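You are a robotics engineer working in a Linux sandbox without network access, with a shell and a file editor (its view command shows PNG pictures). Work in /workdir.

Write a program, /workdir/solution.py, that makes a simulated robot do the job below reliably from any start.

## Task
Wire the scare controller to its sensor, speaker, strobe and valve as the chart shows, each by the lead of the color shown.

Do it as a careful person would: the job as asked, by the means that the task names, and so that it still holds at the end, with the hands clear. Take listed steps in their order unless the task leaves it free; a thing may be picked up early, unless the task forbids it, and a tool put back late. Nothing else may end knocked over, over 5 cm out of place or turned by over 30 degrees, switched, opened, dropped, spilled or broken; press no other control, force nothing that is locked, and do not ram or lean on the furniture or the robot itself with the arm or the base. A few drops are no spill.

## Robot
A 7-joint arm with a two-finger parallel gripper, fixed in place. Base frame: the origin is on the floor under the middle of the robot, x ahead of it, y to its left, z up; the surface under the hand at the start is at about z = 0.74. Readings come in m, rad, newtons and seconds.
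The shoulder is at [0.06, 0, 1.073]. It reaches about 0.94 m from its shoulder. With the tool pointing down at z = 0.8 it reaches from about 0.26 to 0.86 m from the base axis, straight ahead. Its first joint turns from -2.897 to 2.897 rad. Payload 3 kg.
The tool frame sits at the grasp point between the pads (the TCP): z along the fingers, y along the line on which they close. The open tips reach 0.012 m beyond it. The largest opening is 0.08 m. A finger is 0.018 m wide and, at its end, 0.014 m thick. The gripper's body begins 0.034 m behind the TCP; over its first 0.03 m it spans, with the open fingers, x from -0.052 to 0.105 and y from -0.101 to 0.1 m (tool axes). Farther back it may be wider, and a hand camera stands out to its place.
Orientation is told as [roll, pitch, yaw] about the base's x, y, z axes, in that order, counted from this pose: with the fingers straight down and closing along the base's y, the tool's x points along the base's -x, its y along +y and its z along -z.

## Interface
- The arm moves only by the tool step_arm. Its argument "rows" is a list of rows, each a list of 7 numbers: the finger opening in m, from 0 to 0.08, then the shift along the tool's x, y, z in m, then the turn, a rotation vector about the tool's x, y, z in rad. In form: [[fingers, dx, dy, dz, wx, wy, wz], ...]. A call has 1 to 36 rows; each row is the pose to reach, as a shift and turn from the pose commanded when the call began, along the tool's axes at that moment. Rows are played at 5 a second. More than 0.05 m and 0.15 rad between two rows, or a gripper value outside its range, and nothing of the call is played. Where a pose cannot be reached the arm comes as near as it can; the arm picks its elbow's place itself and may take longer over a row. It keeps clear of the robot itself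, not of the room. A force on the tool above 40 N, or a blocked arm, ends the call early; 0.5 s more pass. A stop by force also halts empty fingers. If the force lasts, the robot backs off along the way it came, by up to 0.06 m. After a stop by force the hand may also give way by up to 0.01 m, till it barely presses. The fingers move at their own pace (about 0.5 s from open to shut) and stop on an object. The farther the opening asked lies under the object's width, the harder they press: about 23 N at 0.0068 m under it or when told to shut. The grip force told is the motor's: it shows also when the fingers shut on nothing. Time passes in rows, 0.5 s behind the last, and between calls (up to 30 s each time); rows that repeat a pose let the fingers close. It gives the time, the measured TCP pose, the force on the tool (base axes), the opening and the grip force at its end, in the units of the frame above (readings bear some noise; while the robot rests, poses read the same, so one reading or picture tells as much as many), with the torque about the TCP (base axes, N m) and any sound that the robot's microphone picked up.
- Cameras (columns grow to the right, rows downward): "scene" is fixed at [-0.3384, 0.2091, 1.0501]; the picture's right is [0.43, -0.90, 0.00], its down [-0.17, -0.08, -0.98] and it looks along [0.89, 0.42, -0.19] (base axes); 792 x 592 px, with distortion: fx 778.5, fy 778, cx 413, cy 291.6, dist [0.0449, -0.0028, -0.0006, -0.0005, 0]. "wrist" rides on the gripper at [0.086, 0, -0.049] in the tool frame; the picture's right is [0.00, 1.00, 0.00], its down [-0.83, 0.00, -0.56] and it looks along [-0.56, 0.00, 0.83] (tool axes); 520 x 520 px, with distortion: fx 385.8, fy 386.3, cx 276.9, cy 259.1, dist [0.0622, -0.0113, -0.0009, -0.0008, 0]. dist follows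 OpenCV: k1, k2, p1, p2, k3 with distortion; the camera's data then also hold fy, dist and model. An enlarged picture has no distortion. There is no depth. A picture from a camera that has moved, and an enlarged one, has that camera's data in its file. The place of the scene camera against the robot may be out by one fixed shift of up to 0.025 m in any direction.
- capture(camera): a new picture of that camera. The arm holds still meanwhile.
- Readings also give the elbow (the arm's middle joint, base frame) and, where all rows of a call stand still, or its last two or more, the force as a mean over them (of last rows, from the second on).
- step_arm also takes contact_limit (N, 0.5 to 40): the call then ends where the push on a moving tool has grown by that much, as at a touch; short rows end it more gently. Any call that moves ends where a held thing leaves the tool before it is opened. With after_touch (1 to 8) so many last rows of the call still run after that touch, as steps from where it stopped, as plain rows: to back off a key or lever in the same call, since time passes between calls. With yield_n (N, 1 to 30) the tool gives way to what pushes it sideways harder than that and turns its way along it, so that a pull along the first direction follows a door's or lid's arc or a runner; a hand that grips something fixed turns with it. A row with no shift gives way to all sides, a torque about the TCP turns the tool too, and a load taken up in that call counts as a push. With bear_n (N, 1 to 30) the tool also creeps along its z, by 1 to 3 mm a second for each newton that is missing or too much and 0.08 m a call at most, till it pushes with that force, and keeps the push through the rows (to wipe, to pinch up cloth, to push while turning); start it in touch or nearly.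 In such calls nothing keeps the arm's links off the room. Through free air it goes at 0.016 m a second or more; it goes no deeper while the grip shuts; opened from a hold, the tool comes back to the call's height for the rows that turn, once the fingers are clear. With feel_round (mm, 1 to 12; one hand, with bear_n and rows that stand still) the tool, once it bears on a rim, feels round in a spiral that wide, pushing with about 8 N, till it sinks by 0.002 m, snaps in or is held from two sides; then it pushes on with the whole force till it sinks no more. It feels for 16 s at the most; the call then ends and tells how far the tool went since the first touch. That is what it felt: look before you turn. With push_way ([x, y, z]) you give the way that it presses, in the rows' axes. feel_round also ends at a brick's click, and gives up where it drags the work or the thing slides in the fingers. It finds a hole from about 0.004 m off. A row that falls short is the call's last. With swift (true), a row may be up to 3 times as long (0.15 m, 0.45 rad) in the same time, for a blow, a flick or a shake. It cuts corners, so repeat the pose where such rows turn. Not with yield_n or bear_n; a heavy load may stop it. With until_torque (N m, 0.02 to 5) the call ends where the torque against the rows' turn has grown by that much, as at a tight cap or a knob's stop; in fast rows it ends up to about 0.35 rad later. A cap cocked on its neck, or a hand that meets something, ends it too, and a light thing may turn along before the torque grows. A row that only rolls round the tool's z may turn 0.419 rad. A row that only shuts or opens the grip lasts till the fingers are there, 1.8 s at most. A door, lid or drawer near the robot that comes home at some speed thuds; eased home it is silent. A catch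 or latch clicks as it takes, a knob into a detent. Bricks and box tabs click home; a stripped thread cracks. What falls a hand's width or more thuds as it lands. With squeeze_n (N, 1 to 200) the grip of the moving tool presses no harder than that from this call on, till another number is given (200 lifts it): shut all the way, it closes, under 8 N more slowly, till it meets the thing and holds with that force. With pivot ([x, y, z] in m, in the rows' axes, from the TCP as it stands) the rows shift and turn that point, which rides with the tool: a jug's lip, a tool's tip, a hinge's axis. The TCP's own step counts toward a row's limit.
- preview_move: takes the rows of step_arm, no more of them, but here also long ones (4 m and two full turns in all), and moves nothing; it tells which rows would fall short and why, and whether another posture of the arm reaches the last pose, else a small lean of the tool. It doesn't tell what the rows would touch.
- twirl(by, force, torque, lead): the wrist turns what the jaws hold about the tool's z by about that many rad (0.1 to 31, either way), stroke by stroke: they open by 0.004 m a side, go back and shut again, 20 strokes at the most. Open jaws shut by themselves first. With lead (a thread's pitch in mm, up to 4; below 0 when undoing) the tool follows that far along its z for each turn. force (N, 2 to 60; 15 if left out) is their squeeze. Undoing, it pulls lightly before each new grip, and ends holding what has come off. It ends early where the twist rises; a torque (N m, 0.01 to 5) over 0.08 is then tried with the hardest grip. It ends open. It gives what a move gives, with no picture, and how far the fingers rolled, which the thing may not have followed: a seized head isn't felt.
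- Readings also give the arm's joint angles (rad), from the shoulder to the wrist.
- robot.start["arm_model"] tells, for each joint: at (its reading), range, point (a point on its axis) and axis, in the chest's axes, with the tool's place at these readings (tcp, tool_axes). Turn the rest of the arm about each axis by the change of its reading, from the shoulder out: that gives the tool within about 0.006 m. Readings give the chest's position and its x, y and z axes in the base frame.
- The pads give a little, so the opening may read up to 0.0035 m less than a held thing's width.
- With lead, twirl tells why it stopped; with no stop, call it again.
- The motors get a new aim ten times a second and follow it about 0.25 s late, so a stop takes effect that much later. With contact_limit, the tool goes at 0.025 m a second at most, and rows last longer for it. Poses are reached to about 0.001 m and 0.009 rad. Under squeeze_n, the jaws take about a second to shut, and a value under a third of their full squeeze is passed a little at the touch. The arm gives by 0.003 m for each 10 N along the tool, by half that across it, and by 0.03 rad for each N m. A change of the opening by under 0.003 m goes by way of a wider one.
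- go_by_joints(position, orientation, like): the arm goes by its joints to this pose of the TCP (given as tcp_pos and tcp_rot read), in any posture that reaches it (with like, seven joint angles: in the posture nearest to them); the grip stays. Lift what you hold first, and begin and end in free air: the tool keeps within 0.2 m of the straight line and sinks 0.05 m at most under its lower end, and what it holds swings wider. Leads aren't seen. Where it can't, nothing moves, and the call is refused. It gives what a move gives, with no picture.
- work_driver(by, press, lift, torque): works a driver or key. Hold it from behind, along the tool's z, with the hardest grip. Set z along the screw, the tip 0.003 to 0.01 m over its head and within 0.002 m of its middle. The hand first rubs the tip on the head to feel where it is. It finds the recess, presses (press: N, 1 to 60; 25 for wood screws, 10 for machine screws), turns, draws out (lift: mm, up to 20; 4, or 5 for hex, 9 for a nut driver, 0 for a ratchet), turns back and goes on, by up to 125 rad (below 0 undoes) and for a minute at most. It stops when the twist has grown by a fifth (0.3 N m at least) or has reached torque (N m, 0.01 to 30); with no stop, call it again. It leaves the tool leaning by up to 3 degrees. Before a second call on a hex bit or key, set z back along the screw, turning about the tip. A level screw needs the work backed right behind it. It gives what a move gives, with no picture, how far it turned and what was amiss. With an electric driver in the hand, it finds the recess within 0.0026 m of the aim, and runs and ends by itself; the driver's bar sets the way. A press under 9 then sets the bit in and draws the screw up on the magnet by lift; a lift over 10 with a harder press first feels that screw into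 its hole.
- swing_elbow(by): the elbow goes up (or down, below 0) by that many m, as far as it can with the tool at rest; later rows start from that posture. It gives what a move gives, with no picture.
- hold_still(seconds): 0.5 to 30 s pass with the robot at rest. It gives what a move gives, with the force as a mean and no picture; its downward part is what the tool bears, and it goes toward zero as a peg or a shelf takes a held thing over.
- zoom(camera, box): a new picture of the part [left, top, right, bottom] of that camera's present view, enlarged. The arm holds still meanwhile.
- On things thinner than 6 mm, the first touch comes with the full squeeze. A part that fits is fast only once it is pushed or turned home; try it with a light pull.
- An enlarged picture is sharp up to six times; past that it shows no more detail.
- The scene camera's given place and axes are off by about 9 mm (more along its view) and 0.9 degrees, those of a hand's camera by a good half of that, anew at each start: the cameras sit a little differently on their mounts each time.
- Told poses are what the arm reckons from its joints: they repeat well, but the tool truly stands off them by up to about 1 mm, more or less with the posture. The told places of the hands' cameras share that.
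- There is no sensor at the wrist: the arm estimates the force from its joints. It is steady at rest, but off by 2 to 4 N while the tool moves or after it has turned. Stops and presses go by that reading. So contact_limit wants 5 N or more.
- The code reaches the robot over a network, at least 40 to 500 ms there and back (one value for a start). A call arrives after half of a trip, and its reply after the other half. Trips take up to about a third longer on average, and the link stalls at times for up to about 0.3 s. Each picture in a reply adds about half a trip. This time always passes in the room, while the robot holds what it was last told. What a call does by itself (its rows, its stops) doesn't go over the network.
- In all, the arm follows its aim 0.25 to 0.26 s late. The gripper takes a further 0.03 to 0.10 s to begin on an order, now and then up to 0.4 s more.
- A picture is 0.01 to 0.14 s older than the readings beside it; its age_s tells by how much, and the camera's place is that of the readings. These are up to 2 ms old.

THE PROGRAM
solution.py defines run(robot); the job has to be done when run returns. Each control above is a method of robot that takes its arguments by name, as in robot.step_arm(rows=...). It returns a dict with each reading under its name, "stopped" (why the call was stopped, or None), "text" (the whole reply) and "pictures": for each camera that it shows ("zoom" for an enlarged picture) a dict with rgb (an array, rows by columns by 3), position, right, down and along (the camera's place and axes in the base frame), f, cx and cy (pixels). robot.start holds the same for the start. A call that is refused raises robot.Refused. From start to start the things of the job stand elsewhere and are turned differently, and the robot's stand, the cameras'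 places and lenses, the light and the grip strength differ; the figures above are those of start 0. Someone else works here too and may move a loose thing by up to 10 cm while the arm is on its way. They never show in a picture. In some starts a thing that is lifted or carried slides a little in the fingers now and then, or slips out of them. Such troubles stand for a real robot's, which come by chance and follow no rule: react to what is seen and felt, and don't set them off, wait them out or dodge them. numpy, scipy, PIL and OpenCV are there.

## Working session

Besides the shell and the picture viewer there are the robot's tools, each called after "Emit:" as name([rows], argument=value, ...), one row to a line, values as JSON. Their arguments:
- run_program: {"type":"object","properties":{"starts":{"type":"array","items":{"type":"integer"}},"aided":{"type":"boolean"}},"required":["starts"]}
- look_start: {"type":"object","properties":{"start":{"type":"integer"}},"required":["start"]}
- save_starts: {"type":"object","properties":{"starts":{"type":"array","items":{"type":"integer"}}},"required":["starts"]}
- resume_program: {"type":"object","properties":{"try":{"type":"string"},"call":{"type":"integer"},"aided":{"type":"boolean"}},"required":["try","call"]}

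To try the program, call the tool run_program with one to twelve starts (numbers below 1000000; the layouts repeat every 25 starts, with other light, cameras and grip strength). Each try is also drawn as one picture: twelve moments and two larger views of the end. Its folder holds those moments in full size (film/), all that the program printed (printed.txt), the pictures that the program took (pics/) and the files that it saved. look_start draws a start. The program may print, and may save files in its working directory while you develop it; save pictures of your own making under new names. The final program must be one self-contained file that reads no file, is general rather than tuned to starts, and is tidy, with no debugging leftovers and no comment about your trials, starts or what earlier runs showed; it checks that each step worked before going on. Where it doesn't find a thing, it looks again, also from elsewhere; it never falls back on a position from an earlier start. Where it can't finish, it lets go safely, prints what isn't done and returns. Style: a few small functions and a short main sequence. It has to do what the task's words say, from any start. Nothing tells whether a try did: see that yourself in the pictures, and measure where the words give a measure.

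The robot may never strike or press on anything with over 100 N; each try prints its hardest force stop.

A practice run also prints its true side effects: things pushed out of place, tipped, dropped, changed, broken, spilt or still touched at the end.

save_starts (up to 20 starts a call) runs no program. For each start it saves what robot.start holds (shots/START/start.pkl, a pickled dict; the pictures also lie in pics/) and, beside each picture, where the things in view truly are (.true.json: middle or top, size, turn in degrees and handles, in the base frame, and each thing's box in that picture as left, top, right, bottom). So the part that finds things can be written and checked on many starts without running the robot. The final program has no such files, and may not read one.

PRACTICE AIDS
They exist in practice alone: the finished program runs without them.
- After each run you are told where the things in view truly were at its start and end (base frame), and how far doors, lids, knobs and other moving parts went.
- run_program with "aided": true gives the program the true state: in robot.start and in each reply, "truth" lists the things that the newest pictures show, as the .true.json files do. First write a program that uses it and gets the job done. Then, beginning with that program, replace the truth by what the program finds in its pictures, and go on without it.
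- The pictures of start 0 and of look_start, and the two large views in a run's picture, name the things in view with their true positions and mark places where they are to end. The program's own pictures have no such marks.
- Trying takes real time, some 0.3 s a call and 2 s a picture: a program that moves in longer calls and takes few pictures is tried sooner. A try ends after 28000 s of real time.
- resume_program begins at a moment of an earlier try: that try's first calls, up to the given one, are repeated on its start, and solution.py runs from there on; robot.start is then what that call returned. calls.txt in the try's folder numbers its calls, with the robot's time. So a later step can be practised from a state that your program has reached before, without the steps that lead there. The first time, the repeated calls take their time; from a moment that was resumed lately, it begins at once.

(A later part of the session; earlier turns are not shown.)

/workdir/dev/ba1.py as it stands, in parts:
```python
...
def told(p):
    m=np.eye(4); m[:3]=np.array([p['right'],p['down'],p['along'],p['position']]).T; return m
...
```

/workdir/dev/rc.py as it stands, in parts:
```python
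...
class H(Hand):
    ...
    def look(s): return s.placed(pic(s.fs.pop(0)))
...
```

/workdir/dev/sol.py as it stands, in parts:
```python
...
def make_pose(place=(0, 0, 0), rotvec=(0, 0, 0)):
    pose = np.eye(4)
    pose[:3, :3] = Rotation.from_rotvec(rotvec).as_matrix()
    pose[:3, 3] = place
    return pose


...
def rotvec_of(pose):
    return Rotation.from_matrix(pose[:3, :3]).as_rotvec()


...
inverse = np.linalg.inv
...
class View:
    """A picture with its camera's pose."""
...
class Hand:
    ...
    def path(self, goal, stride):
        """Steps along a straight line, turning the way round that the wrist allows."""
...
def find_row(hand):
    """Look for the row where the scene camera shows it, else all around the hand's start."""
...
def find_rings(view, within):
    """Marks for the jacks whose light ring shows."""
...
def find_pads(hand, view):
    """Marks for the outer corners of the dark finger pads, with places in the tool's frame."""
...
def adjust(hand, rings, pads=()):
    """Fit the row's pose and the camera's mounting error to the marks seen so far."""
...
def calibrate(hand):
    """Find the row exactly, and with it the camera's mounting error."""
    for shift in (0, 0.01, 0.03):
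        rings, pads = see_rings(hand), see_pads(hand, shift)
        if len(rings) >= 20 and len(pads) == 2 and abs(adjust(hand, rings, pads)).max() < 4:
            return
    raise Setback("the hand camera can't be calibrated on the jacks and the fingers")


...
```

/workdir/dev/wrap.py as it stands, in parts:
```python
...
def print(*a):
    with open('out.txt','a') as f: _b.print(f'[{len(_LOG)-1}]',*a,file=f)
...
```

Emit:
run_program(starts=[600019,500014,500010,600010,600001,600002,600008,600020,500017,600000,500022,600011])

```text
start 600019: the program ran to its end; ended at 34 s after 32 calls; force stops 0; side effects: none; picture: runs/043_start600019/film.png
truly, at the start (base frame, m): yellow lead middle [0.267, 0.49, 0.744]; yellow plug middle [0.086, 0.472, 0.746], turned -77.0 degrees; yellow plug middle [0.447, 0.509, 0.746], turned 78.0 degrees; green lead middle [0.347, 0.596, 0.743]; green plug middle [0.169, 0.619, 0.746], turned -1.0 degrees; green plug middle [0.518, 0.535, 0.746], turned -8.0 degrees; red lead middle [0.333, 0.484, 0.743]; red plug middle [0.153, 0.491, 0.746], turned -10.0 degrees; red plug middle [0.514, 0.483, 0.746], turned -11.0 degrees; blue lead middle [0.281, 0.575, 0.744]; blue plug middle [0.101, 0.56, 0.746], turned 141.0 degrees; blue plug middle [0.461, 0.597, 0.747], turned 7.0 degrees
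truly, at the end (base frame, m): yellow lead middle [0.267, 0.49, 0.744]; yellow plug middle [0.086, 0.472, 0.746], turned -77.0 degrees; yellow plug middle [0.447, 0.509, 0.746], turned 78.0 degrees; green lead middle [0.347, 0.596, 0.743]; green plug middle [0.169, 0.619, 0.746], turned -1.0 degrees; green plug middle [0.518, 0.535, 0.746], turned -8.0 degrees; red lead middle [0.333, 0.484, 0.743]; red plug middle [0.153, 0.491, 0.746], turned -10.0 degrees; red plug middle [0.514, 0.483, 0.746], turned -11.0 degrees; blue lead middle [0.281, 0.575, 0.744]; blue plug middle [0.101, 0.56, 0.746], turned 141.0 degrees; blue plug middle [0.461, 0.597, 0.747], turned 7.0 degrees

start 500014: the program ran to its end; ended at 37 s after 33 calls; force stops 0; side effects: none; picture: runs/043_start500014/film.png
truly, at the start (base frame, m): yellow lead middle [0.178, 0.412, 0.743]; yellow plug middle [-0.004, 0.395, 0.746], turned -17.0 degrees; yellow plug middle [0.36, 0.43, 0.746], turned 13.0 degrees; green lead middle [0.367, 0.542, 0.743]; green plug middle [0.186, 0.512, 0.747], turned 12.0 degrees; green plug middle [0.548, 0.57, 0.746], turned 103.0 degrees; red lead middle [0.265, 0.377, 0.743]; red plug middle [0.084, 0.362, 0.746], turned 2.0 degrees; red plug middle [0.445, 0.392, 0.746], turned -15.0 degrees; blue lead middle [0.273, 0.503, 0.743]; blue plug middle [0.096, 0.534, 0.746], turned -7.0 degrees; blue plug middle [0.451, 0.469, 0.746], turned -2.0 degrees; scrap tray middle [-0.105, 0.52, 0.752], turned 0.0 degrees
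truly, at the end (base frame, m): yellow lead middle [0.178, 0.412, 0.743]; yellow plug middle [-0.004, 0.395, 0.746], turned -17.0 degrees; yellow plug middle [0.36, 0.43, 0.746], turned 13.0 degrees; green lead middle [0.367, 0.542, 0.743]; green plug middle [0.186, 0.512, 0.747], turned 12.0 degrees; green plug middle [0.548, 0.57, 0.746], turned 103.0 degrees; red lead middle [0.265, 0.377, 0.743]; red plug middle [0.084, 0.362, 0.746], turned 2.0 degrees; red plug middle [0.445, 0.392, 0.746], turned -15.0 degrees; blue lead middle [0.273, 0.503, 0.743]; blue plug middle [0.096, 0.534, 0.746], turned -7.0 degrees; blue plug middle [0.451, 0.469, 0.746], turned -2.0 degrees

start 500010: the program ran to its end; ended at 38 s after 32 calls; force stops 0; side effects: none; picture: runs/043_start500010/film.png
truly, at the start (base frame, m): yellow lead middle [0.144, 0.515, 0.743]; yellow plug middle [-0.039, 0.524, 0.746], turned -110.0 degrees; yellow plug middle [0.326, 0.497, 0.747], turned -7.0 degrees; green lead middle [0.261, 0.622, 0.744]; green plug middle [0.081, 0.655, 0.747], turned -18.0 degrees; green plug middle [0.443, 0.608, 0.746], turned 153.0 degrees; red lead middle [0.269, 0.506, 0.743]; red plug middle [0.089, 0.498, 0.746], turned 1.0 degrees; red plug middle [0.45, 0.514, 0.746], turned -25.0 degrees; blue lead middle [0.189, 0.64, 0.743]; blue plug middle [0.013, 0.598, 0.746], turned 174.0 degrees; blue plug middle [0.365, 0.679, 0.746], turned -136.0 degrees; scrap tray middle [-0.105, 0.62, 0.752], turned 0.0 degrees
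truly, at the end (base frame, m): yellow lead middle [0.144, 0.515, 0.743]; yellow plug middle [-0.039, 0.524, 0.746], turned -110.0 degrees; yellow plug middle [0.326, 0.497, 0.747], turned -7.0 degrees; green lead middle [0.261, 0.622, 0.744]; green plug middle [0.081, 0.655, 0.747], turned -18.0 degrees; green plug middle [0.443, 0.608, 0.746], turned 153.0 degrees; red lead middle [0.269, 0.506, 0.743]; red plug middle [0.089, 0.498, 0.746], turned 1.0 degrees; red plug middle [0.45, 0.514, 0.746], turned -25.0 degrees; blue lead middle [0.189, 0.64, 0.743]; blue plug middle [0.013, 0.598, 0.746], turned 174.0 degrees; blue plug middle [0.365, 0.679, 0.746], turned -136.0 degrees

start 600010: the program ran to its end; ended at 37 s after 34 calls; force stops 0; side effects: none; picture: runs/043_start600010/film.png
truly, at the start (base frame, m): yellow lead middle [0.144, 0.515, 0.743]; yellow plug middle [-0.039, 0.524, 0.746], turned -110.0 degrees; yellow plug middle [0.326, 0.497, 0.747], turned -7.0 degrees; green lead middle [0.261, 0.622, 0.744]; green plug middle [0.081, 0.655, 0.747], turned -18.0 degrees; green plug middle [0.443, 0.608, 0.746], turned 153.0 degrees; red lead middle [0.269, 0.506, 0.743]; red plug middle [0.089, 0.498, 0.746], turned 1.0 degrees; red plug middle [0.45, 0.514, 0.746], turned -25.0 degrees; blue lead middle [0.189, 0.64, 0.743]; blue plug middle [0.013, 0.598, 0.746], turned 174.0 degrees; blue plug middle [0.365, 0.679, 0.746], turned -136.0 degrees; scrap tray middle [-0.105, 0.62, 0.752], turned 0.0 degrees; knurled bezel middle [-0.22, 0.545, 0.753], turned 90.0 degrees
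truly, at the end (base frame, m): yellow lead middle [0.144, 0.515, 0.743]; yellow plug middle [-0.039, 0.524, 0.746], turned -110.0 degrees; yellow plug middle [0.326, 0.497, 0.747], turned -7.0 degrees; green lead middle [0.261, 0.622, 0.744]; green plug middle [0.081, 0.655, 0.747], turned -18.0 degrees; green plug middle [0.443, 0.608, 0.746], turned 153.0 degrees; red lead middle [0.269, 0.506, 0.743]; red plug middle [0.089, 0.498, 0.746], turned 1.0 degrees; red plug middle [0.45, 0.514, 0.746], turned -25.0 degrees; blue lead middle [0.189, 0.64, 0.743]; blue plug middle [0.013, 0.598, 0.746], turned 174.0 degrees; blue plug middle [0.365, 0.679, 0.746], turned -136.0 degrees

start 600001: the program ran to its end; ended at 39 s after 32 calls; force stops 0; side effects: none; picture: runs/043_start600001/film.png
truly, at the start (base frame, m): yellow lead middle [0.185, 0.418, 0.743]; yellow plug middle [0.002, 0.403, 0.746], turned -18.0 degrees; yellow plug middle [0.367, 0.432, 0.746], turned 12.0 degrees; green lead middle [0.447, 0.573, 0.743]; green plug middle [0.263, 0.574, 0.746], turned 8.0 degrees; green plug middle [0.629, 0.572, 0.746], turned 18.0 degrees; red lead middle [0.416, 0.42, 0.743]; red plug middle [0.239, 0.383, 0.746], turned 8.0 degrees; red plug middle [0.593, 0.455, 0.746], turned -8.0 degrees; blue lead middle [0.282, 0.497, 0.743]; blue plug middle [0.103, 0.524, 0.746], turned 8.0 degrees; blue plug middle [0.461, 0.469, 0.746], turned -5.0 degrees; scrap tray middle [-0.055, 0.52, 0.752], turned 0.0 degrees
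truly, at the end (base frame, m): yellow lead middle [0.185, 0.418, 0.743]; yellow plug middle [0.002, 0.403, 0.746], turned -18.0 degrees; yellow plug middle [0.367, 0.432, 0.746], turned 12.0 degrees; green lead middle [0.447, 0.573, 0.743]; green plug middle [0.263, 0.574, 0.746], turned 8.0 degrees; green plug middle [0.629, 0.572, 0.746], turned 18.0 degrees; red lead middle [0.416, 0.42, 0.743]; red plug middle [0.239, 0.383, 0.746], turned 8.0 degrees; red plug middle [0.593, 0.455, 0.746], turned -8.0 degrees; blue lead middle [0.282, 0.497, 0.743]; blue plug middle [0.103, 0.524, 0.746], turned 8.0 degrees; blue plug middle [0.461, 0.469, 0.746], turned -5.0 degrees

start 600002: the program ran to its end; ended at 37 s after 32 calls; force stops 0; side effects: none; picture: runs/043_start600002/film.png
truly, at the start (base frame, m): yellow lead middle [0.273, 0.468, 0.743]; yellow plug middle [0.091, 0.45, 0.746], turned -31.0 degrees; yellow plug middle [0.455, 0.463, 0.746], turned 34.0 degrees; green lead middle [0.367, 0.537, 0.744]; green plug middle [0.19, 0.577, 0.746], turned -69.0 degrees; green plug middle [0.53, 0.459, 0.747], turned -34.0 degrees; red lead middle [0.45, 0.507, 0.743]; red plug middle [0.271, 0.492, 0.746], turned 33.0 degrees; red plug middle [0.63, 0.513, 0.746], turned -1.0 degrees; blue lead middle [0.28, 0.606, 0.743]; blue plug middle [0.1, 0.586, 0.746], turned 23.0 degrees; blue plug middle [0.459, 0.626, 0.746], turned 10.0 degrees; knurled bezel middle [-0.12, 0.495, 0.753], turned 90.0 degrees; scrap tray middle [-0.005, 0.57, 0.752], turned 0.0 degrees
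truly, at the end (base frame, m): yellow lead middle [0.273, 0.468, 0.743]; yellow plug middle [0.091, 0.45, 0.746], turned -31.0 degrees; yellow plug middle [0.455, 0.463, 0.746], turned 34.0 degrees; green lead middle [0.367, 0.537, 0.744]; green plug middle [0.19, 0.577, 0.746], turned -69.0 degrees; green plug middle [0.53, 0.459, 0.747], turned -34.0 degrees; red lead middle [0.45, 0.507, 0.743]; red plug middle [0.271, 0.492, 0.746], turned 33.0 degrees; red plug middle [0.63, 0.513, 0.746], turned -1.0 degrees; blue lead middle [0.28, 0.606, 0.743]; blue plug middle [0.1, 0.586, 0.746], turned 23.0 degrees; blue plug middle [0.459, 0.626, 0.746], turned 10.0 degrees

start 600008: the program ran to its end; ended at 36 s after 31 calls; force stops 0; side effects: none; picture: runs/043_start600008/film.png
truly, at the start (base frame, m): yellow lead middle [0.211, 0.413, 0.743]; yellow plug middle [0.029, 0.398, 0.746], turned -9.0 degrees; yellow plug middle [0.393, 0.425, 0.746], turned 6.0 degrees; green lead middle [0.282, 0.534, 0.743]; green plug middle [0.099, 0.547, 0.746], turned 5.0 degrees; green plug middle [0.464, 0.521, 0.746], turned 14.0 degrees; red lead middle [0.395, 0.388, 0.743]; red plug middle [0.215, 0.375, 0.746], turned -37.0 degrees; red plug middle [0.576, 0.38, 0.746], turned -73.0 degrees; blue lead middle [0.367, 0.455, 0.743]; blue plug middle [0.186, 0.446, 0.746], turned 20.0 degrees; blue plug middle [0.547, 0.464, 0.746], turned 6.0 degrees
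truly, at the end (base frame, m): yellow lead middle [0.211, 0.413, 0.743]; yellow plug middle [0.029, 0.398, 0.746], turned -9.0 degrees; yellow plug middle [0.393, 0.425, 0.746], turned 6.0 degrees; green lead middle [0.282, 0.534, 0.743]; green plug middle [0.099, 0.547, 0.746], turned 5.0 degrees; green plug middle [0.464, 0.521, 0.746], turned 14.0 degrees; red lead middle [0.395, 0.388, 0.743]; red plug middle [0.215, 0.375, 0.746], turned -37.0 degrees; red plug middle [0.576, 0.38, 0.746], turned -73.0 degrees; blue lead middle [0.367, 0.455, 0.743]; blue plug middle [0.186, 0.446, 0.746], turned 20.0 degrees; blue plug middle [0.547, 0.464, 0.746], turned 6.0 degrees

start 600020: the program ran to its end; ended at 42 s after 31 calls; force stops 0; side effects: none; picture: runs/043_start600020/film.png
truly, at the start (base frame, m): yellow lead middle [0.196, 0.482, 0.743]; yellow plug middle [0.014, 0.486, 0.746], turned -32.0 degrees; yellow plug middle [0.379, 0.496, 0.746], turned 22.0 degrees; green lead middle [0.339, 0.546, 0.743]; green plug middle [0.156, 0.546, 0.746], turned 9.0 degrees; green plug middle [0.522, 0.546, 0.746], turned 18.0 degrees; red lead middle [0.274, 0.452, 0.743]; red plug middle [0.094, 0.438, 0.746], turned 4.0 degrees; red plug middle [0.454, 0.465, 0.746], turned -15.0 degrees; blue lead middle [0.308, 0.602, 0.743]; blue plug middle [0.128, 0.594, 0.746], turned 20.0 degrees; blue plug middle [0.489, 0.61, 0.746], turned 6.0 degrees
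truly, at the end (base frame, m): yellow lead middle [0.196, 0.482, 0.743]; yellow plug middle [0.014, 0.486, 0.746], turned -32.0 degrees; yellow plug middle [0.379, 0.496, 0.746], turned 22.0 degrees; green lead middle [0.339, 0.546, 0.743]; green plug middle [0.156, 0.546, 0.746], turned 9.0 degrees; green plug middle [0.522, 0.546, 0.746], turned 18.0 degrees; red lead middle [0.274, 0.452, 0.743]; red plug middle [0.094, 0.438, 0.746], turned 4.0 degrees; red plug middle [0.454, 0.465, 0.746], turned -15.0 degrees; blue lead middle [0.308, 0.602, 0.743]; blue plug middle [0.128, 0.594, 0.746], turned 20.0 degrees; blue plug middle [0.489, 0.61, 0.746], turned 6.0 degrees

start 500017: the program ran to its end; ended at 36 s after 31 calls; force stops 0; side effects: none; picture: runs/043_start500017/film.png
truly, at the start (base frame, m): yellow lead middle [0.184, 0.579, 0.743]; yellow plug middle [0.002, 0.562, 0.746], turned -18.0 degrees; yellow plug middle [0.366, 0.597, 0.746], turned 12.0 degrees; green lead middle [0.293, 0.621, 0.743]; green plug middle [0.11, 0.61, 0.746], turned 12.0 degrees; green plug middle [0.475, 0.631, 0.746], turned 21.0 degrees; red lead middle [0.27, 0.459, 0.743]; red plug middle [0.09, 0.452, 0.746], turned -1.0 degrees; red plug middle [0.451, 0.466, 0.746], turned -17.0 degrees; blue lead middle [0.218, 0.527, 0.743]; blue plug middle [0.037, 0.528, 0.746], turned 17.0 degrees; blue plug middle [0.399, 0.526, 0.746], turned 3.0 degrees
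truly, at the end (base frame, m): yellow lead middle [0.184, 0.579, 0.743]; yellow plug middle [0.002, 0.562, 0.746], turned -18.0 degrees; yellow plug middle [0.366, 0.597, 0.746], turned 12.0 degrees; green lead middle [0.293, 0.621, 0.743]; green plug middle [0.11, 0.61, 0.746], turned 12.0 degrees; green plug middle [0.475, 0.631, 0.746], turned 21.0 degrees; red lead middle [0.27, 0.459, 0.743]; red plug middle [0.09, 0.452, 0.746], turned -1.0 degrees; red plug middle [0.451, 0.466, 0.746], turned -17.0 degrees; blue lead middle [0.218, 0.527, 0.743]; blue plug middle [0.037, 0.528, 0.746], turned 17.0 degrees; blue plug middle [0.399, 0.526, 0.746], turned 3.0 degrees

start 600000: the program ran to its end; ended at 33 s after 32 calls; force stops 0; side effects: none; picture: runs/043_start600000/film.png
truly, at the start (base frame, m): yellow lead middle [0.399, 0.471, 0.743]; yellow plug middle [0.216, 0.473, 0.746], turned -24.0 degrees; yellow plug middle [0.582, 0.469, 0.746], turned 6.0 degrees; green lead middle [0.406, 0.6, 0.743]; green plug middle [0.225, 0.625, 0.746], turned 1.0 degrees; green plug middle [0.587, 0.575, 0.746], turned 10.0 degrees; red lead middle [0.483, 0.442, 0.743]; red plug middle [0.302, 0.448, 0.746], turned -5.0 degrees; red plug middle [0.663, 0.436, 0.746], turned -21.0 degrees; blue lead middle [0.427, 0.541, 0.743]; blue plug middle [0.246, 0.545, 0.746], turned 16.0 degrees; blue plug middle [0.607, 0.536, 0.746], turned 2.0 degrees; scrap tray middle [0.045, 0.57, 0.752], turned 0.0 degrees
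truly, at the end (base frame, m): yellow lead middle [0.399, 0.471, 0.743]; yellow plug middle [0.216, 0.473, 0.746], turned -24.0 degrees; yellow plug middle [0.582, 0.469, 0.746], turned 6.0 degrees; green lead middle [0.406, 0.6, 0.743]; green plug middle [0.225, 0.625, 0.746], turned 1.0 degrees; green plug middle [0.587, 0.575, 0.746], turned 10.0 degrees; red lead middle [0.483, 0.442, 0.743]; red plug middle [0.302, 0.448, 0.746], turned -5.0 degrees; red plug middle [0.663, 0.436, 0.746], turned -21.0 degrees; blue lead middle [0.427, 0.541, 0.743]; blue plug middle [0.246, 0.545, 0.746], turned 16.0 degrees; blue plug middle [0.607, 0.536, 0.746], turned 2.0 degrees

start 500022: the program ran to its end; ended at 37 s after 32 calls; force stops 0; side effects: none; picture: runs/043_start500022/film.png
truly, at the start (base frame, m): yellow lead middle [0.306, 0.607, 0.744]; yellow plug middle [0.125, 0.597, 0.746], turned 20.0 degrees; yellow plug middle [0.488, 0.617, 0.746], turned 90.0 degrees; green lead middle [0.173, 0.626, 0.744]; green plug middle [-0.01, 0.613, 0.746], turned -2.0 degrees; green plug middle [0.354, 0.646, 0.747], turned 8.0 degrees; red lead middle [0.245, 0.49, 0.743]; red plug middle [0.065, 0.484, 0.746], turned -1.0 degrees; red plug middle [0.426, 0.497, 0.746], turned -17.0 degrees; blue lead middle [0.303, 0.616, 0.743]; blue plug middle [0.129, 0.659, 0.746], turned -17.0 degrees; blue plug middle [0.475, 0.564, 0.746], turned -22.0 degrees; scrap tray middle [-0.155, 0.62, 0.752], turned 0.0 degrees
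truly, at the end (base frame, m): yellow lead middle [0.306, 0.607, 0.744]; yellow plug middle [0.125, 0.597, 0.746], turned 20.0 degrees; yellow plug middle [0.488, 0.617, 0.746], turned 90.0 degrees; green lead middle [0.173, 0.626, 0.744]; green plug middle [-0.01, 0.613, 0.746], turned -2.0 degrees; green plug middle [0.354, 0.646, 0.747], turned 8.0 degrees; red lead middle [0.245, 0.49, 0.743]; red plug middle [0.065, 0.484, 0.746], turned -1.0 degrees; red plug middle [0.426, 0.497, 0.746], turned -17.0 degrees; blue lead middle [0.303, 0.616, 0.743]; blue plug middle [0.129, 0.659, 0.746], turned -17.0 degrees; blue plug middle [0.475, 0.564, 0.746], turned -22.0 degrees

start 600011: the program ran to its end; ended at 46 s after 33 calls; force stops 0; side effects: none; picture: runs/043_start600011/film.png
truly, at the start (base frame, m): yellow lead middle [0.418, 0.547, 0.743]; yellow plug middle [0.236, 0.524, 0.746], turned -16.0 degrees; yellow plug middle [0.599, 0.571, 0.746], turned 14.0 degrees; green lead middle [0.269, 0.628, 0.743]; green plug middle [0.09, 0.589, 0.746], turned 26.0 degrees; green plug middle [0.449, 0.661, 0.746], turned 56.0 degrees; red lead middle [0.379, 0.513, 0.743]; red plug middle [0.2, 0.489, 0.746], turned 5.0 degrees; red plug middle [0.558, 0.537, 0.746], turned -12.0 degrees; blue lead middle [0.241, 0.627, 0.744]; blue plug middle [0.071, 0.685, 0.746], turned -137.0 degrees; blue plug middle [0.413, 0.574, 0.746], turned 142.0 degrees; knurled bezel middle [-0.12, 0.545, 0.753], turned 90.0 degrees; scrap tray middle [-0.005, 0.62, 0.752], turned 0.0 degrees
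truly, at the end (base frame, m): yellow lead middle [0.418, 0.547, 0.743]; yellow plug middle [0.236, 0.524, 0.746], turned -16.0 degrees; yellow plug middle [0.599, 0.571, 0.746], turned 14.0 degrees; green lead middle [0.269, 0.628, 0.743]; green plug middle [0.09, 0.589, 0.746], turned 26.0 degrees; green plug middle [0.449, 0.661, 0.746], turned 56.0 degrees; red lead middle [0.379, 0.513, 0.743]; red plug middle [0.2, 0.489, 0.746], turned 5.0 degrees; red plug middle [0.558, 0.537, 0.746], turned -12.0 degrees; blue lead middle [0.241, 0.627, 0.744]; blue plug middle [0.071, 0.685, 0.746], turned -137.0 degrees; blue plug middle [0.413, 0.574, 0.746], turned 142.0 degrees
```

```bash
cd /workdir && cp dev/sol_v10.py solution.py; for d in runs/043_*; do echo $d; grep -E "ADJ|CAL|LEADS|FOUND|isn't|Trace|SHORT" $d/out.txt | cut -c1-170; done
```

```text
runs/043_start500010
[25] ADJ 34 max 1.53 rings 1.53 pads [ 0.82  0.45 -0.82 -0.33] [  4.3   0.9 -12.7]
[27] CAL [0.2643 0.6921 0.7402] 0.19 [0.97 0.98 1.06]
[29] LEADS ['yellow', 'green', 'red', 'blue']
[32] FOUND 8
runs/043_start500014
[26] ADJ 32 max 0.74 rings 0.55 pads [ 0.08  0.13 -0.12 -0.07] [-0.8  3.7 12.3]
[28] CAL [0.2647 0.5902 0.74  ] 0.05 [0.97 0.98 1.04]
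[30] LEADS ['yellow', 'green', 'red', 'blue']
[33] FOUND 8
runs/043_start500017
[24] ADJ 33 max 1.84 rings 1.03 pads [ 0.03 -1.22 -0.28  1.84] [-0.7 -1.8  1.6]
[26] CAL [0.2666 0.6391 0.7398] -0.03 [1.01 0.99 1.  ]
[28] LEADS ['yellow', 'green', 'red', 'blue']
[31] FOUND 8
runs/043_start500022
[25] ADJ 34 max 1.73 rings 1.20 pads [-0.1  -1.73 -0.15  1.69] [-2.6  0.7 -1.2]
[27] CAL [0.2173 0.6902 0.7403] -0.08 [0.84 0.99 1.25]
[29] LEADS ['yellow', 'green', 'red', 'blue']
[32] FOUND 8
runs/043_start600000
[25] ADJ 34 max 2.21 rings 2.21 pads [-0.45 -1.96  0.17  1.11] [-5.3 -1.4  3.7]
[27] CAL [0.4168 0.6408 0.7403] -0.01 [0.91 0.98 1.14]
[29] LEADS ['yellow', 'green', 'red', 'blue']
[32] FOUND 8
runs/043_start600001
[25] ADJ 34 max 0.58 rings 0.58 pads [ 0.1   0.22 -0.09 -0.17] [-2.3  1.7 -1.5]
[27] CAL [0.3144 0.5903 0.7398] 0.02 [0.89 1.   1.15]
[29] LEADS ['yellow', 'green', 'red', 'blue']
[32] FOUND 8
runs/043_start600002
[25] ADJ 34 max 0.53 rings 0.53 pads [-0.16 -0.4   0.19  0.32] [ 1.4 -3.4 -7.8]
[27] CAL [0.3648 0.6401 0.7399] -0.0 [0.97 0.99 1.05]
[29] LEADS ['yellow', 'green', 'red', 'blue']
[32] FOUND 8
runs/043_start600008
[24] ADJ 34 max 0.92 rings 0.92 pads [ 0.42  0.12 -0.4   0.06] [ 1.7 -2.2 -6.8]
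[26] CAL [0.2641 0.5901 0.7403] 0.05 [0.95 0.98 1.08]
[28] LEADS ['yellow', 'green', 'red', 'blue']
[31] FOUND 8
runs/043_start600010
[25] ADJ 33 max 1.22 rings 1.22 pads [-0.22 -0.52  0.19  0.28] [-0.5  6.2  5.6]
[27] CAL [0.2659 0.6883 0.7374] 0.0 [0.93 0.97 1.11]
[30] LEADS ['yellow', 'green', 'red', 'blue']
[34] FOUND 8
runs/043_start600011
[26] ADJ 31 max 0.74 rings 0.44 pads [-0.01 -0.16  0.05  0.11] [-1.8 -1.5 12.3]
[28] CAL [0.3665 0.6896 0.7396] -0.18 [0.89 0.99 1.15]
[30] LEADS ['yellow', 'green', 'red', 'blue']
[33] FOUND 8
runs/043_start600019
[25] ADJ 31 max 1.13 rings 0.79 pads [-0.04 -0.55 -0.11  0.65] [ 0.5 -4.9 18.9]
[27] CAL [0.3132 0.6897 0.7395] 0.15 [0.97 0.99 1.04]
[29] LEADS ['yellow', 'green', 'red', 'blue']
[32] FOUND 8
runs/043_start600020
[24] ADJ 33 max 0.66 rings 0.66 pads [ 0.13  0.28 -0.08 -0.17] [ 1.7 -0.7  0.4]
[26] CAL [0.2659 0.6383 0.7397] 0.0 [0.93 0.98 1.11]
[28] LEADS ['yellow', 'green', 'red', 'blue']
[31] FOUND 8
```

```bash
cd /workdir && nproc && cat > dev/rc2.py <<'E'
import os; os.environ['OMP_NUM_THREADS']='1'
import sys; sys.path.insert(0,'/workdir/dev')
from rc import *
from multiprocessing import Pool
cv2.setNumThreads(1)
def old(d):
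    try:
        hand=H(d); hand.origin=find_row(hand); rings=[]
        for _ in range(6):
            rings+=find_rings(hand.look(),.01 if len(rings)>6 else .019); adjust(hand,rings)
        b=0
        while True:
            v=hand.look()
            if v.told[2,3]>.95: break
            v.rgb=b=np.maximum(b,v.rgb); view=v
        pads=list(find_pads(hand,view)); r=adjust(hand,rings,pads)
        return d,len(rings),len(pads),abs(r).max(),np.median(abs(r)),hand.mount_error[2,3]*1000,hand.origin[2,3]
    except Exception as e: return None
def inj(a):
    d,seed=a; g=np.random.default_rng(seed)
    hand=H(d); hand.origin=find_row(hand); calibrate(hand); me0,o0=hand.mount_error,hand.origin
    want=make_pose(g.normal(size=3)*(.0035,.0035,.0075)*2.2,g.normal(size=3)*np.radians(.35)*2.2)
    extra=me0@inverse(want)
    hand=H(d)
    def placed(p):
        v=View(p,hand.gains); v.told=v.told@extra; v.pose=inverse(hand.origin)@v.told@hand.mount_error; return v
    hand.placed=placed
    C=sol.CAMERA; sol.CAMERA=C@extra
    try:
        hand.origin=find_row(hand); calibrate(hand); ok=np.linalg.norm((hand.origin-o0)[:3,3])*1000
    except Exception as e: ok=-1
    sol.CAMERA=C
    return d,(want[:3,3]*1000).round(),np.degrees(rotvec_of(want)).round(1),round(ok,1)
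if __name__=='__main__':
  with Pool(4) as P:
    if sys.argv[1]=='old':
        ds={d.split('start')[1]:d for d in sorted(glob.glob('runs/0[1-3]*')+glob.glob('runs/04[12]*'))}
        r=[x for x in P.map(old,list(ds.values())) if x]
        print(len(r)); 
        for x in sorted(r,key=lambda x:-x[3])[:14]: print(x[0],x[1],x[2],np.round(x[3:],4))
        a=np.array([x[1:] for x in r]); print(np.percentile(a,[0,5,50,95,100],axis=0).round(4),a[:,4].std())
    else:
        r=P.map(inj,[(d,i*100+k) for i,d in enumerate(sorted(glob.glob('runs/043*'))) for k in range(10)])
        print(len(r),np.percentile([x[3] for x in r],[0,5,50,95,100]))
        for x in r:
            if x[3]<0 or x[3]>1.5: print(*x)
E
time python3 dev/rc2.py old; time python3 dev/rc2.py inj
```

```text
2
142
runs/039_start500014 26 2 [21.7963  0.2272  9.9411  0.7424]
runs/018_start37 26 2 [19.6884  0.2937  3.4552  0.7399]
runs/022_start113 27 2 [10.1158  0.2229  3.389   0.7415]
runs/041_start600000 26 2 [3.1424 0.4605 3.6249 0.7403]
runs/023_start139 28 2 [ 2.3774  0.1643 -3.0926  0.7397]
runs/012_start1 27 2 [ 1.7714  0.3444 -1.1079  0.741 ]
runs/020_start70 26 2 [1.7187 0.2048 2.9129 0.7399]
runs/021_start97 28 2 [ 1.6692  0.3101 -8.6485  0.7396]
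runs/039_start500022 28 2 [ 1.6238  0.2187 -1.2431  0.7403]
runs/022_start112 28 2 [ 1.6145  0.2207 -4.8946  0.7401]
runs/039_start500017 27 2 [1.6046 0.1956 1.5913 0.7397]
runs/019_start57 26 2 [1.3474 0.1969 5.9332 0.74  ]
runs/032_start1071 25 2 [ 1.3131  0.1995 10.9194  0.7393]
runs/022_start109 26 2 [1.307  0.1466 7.7047 0.7407]
[[ 24.       2.       0.2883   0.0535 -12.5097   0.7375]
 [ 25.       2.       0.3644   0.0783  -9.788    0.7392]
 [ 27.       2.       0.6339   0.1388   1.4517   0.7399]
 [ 28.       2.       1.6669   0.2306  11.0947   0.7405]
 [ 28.       2.      21.7963   0.4605  17.2055   0.7424]] 6.3543866779444595
120 [0.  0.  0.1 0.2 0.2]
real	1m14.588s
user	2m21.290s
sys	0m3.531s

real	2m44.454s
user	5m14.390s
sys	0m5.737s
```

```bash
cd /workdir && sed -i 's/abs(adjust(hand, rings, pads)).max() < 4:/abs(adjust(hand, rings, pads)).max() < 6:/' dev/sol.py && cp dev/sol.py dev/sol_v11.py && cp dev/sol.py solution.py && python3 -m py_compile solution.py && awk 'length>100' solution.py | wc -l
```

```text
0
```

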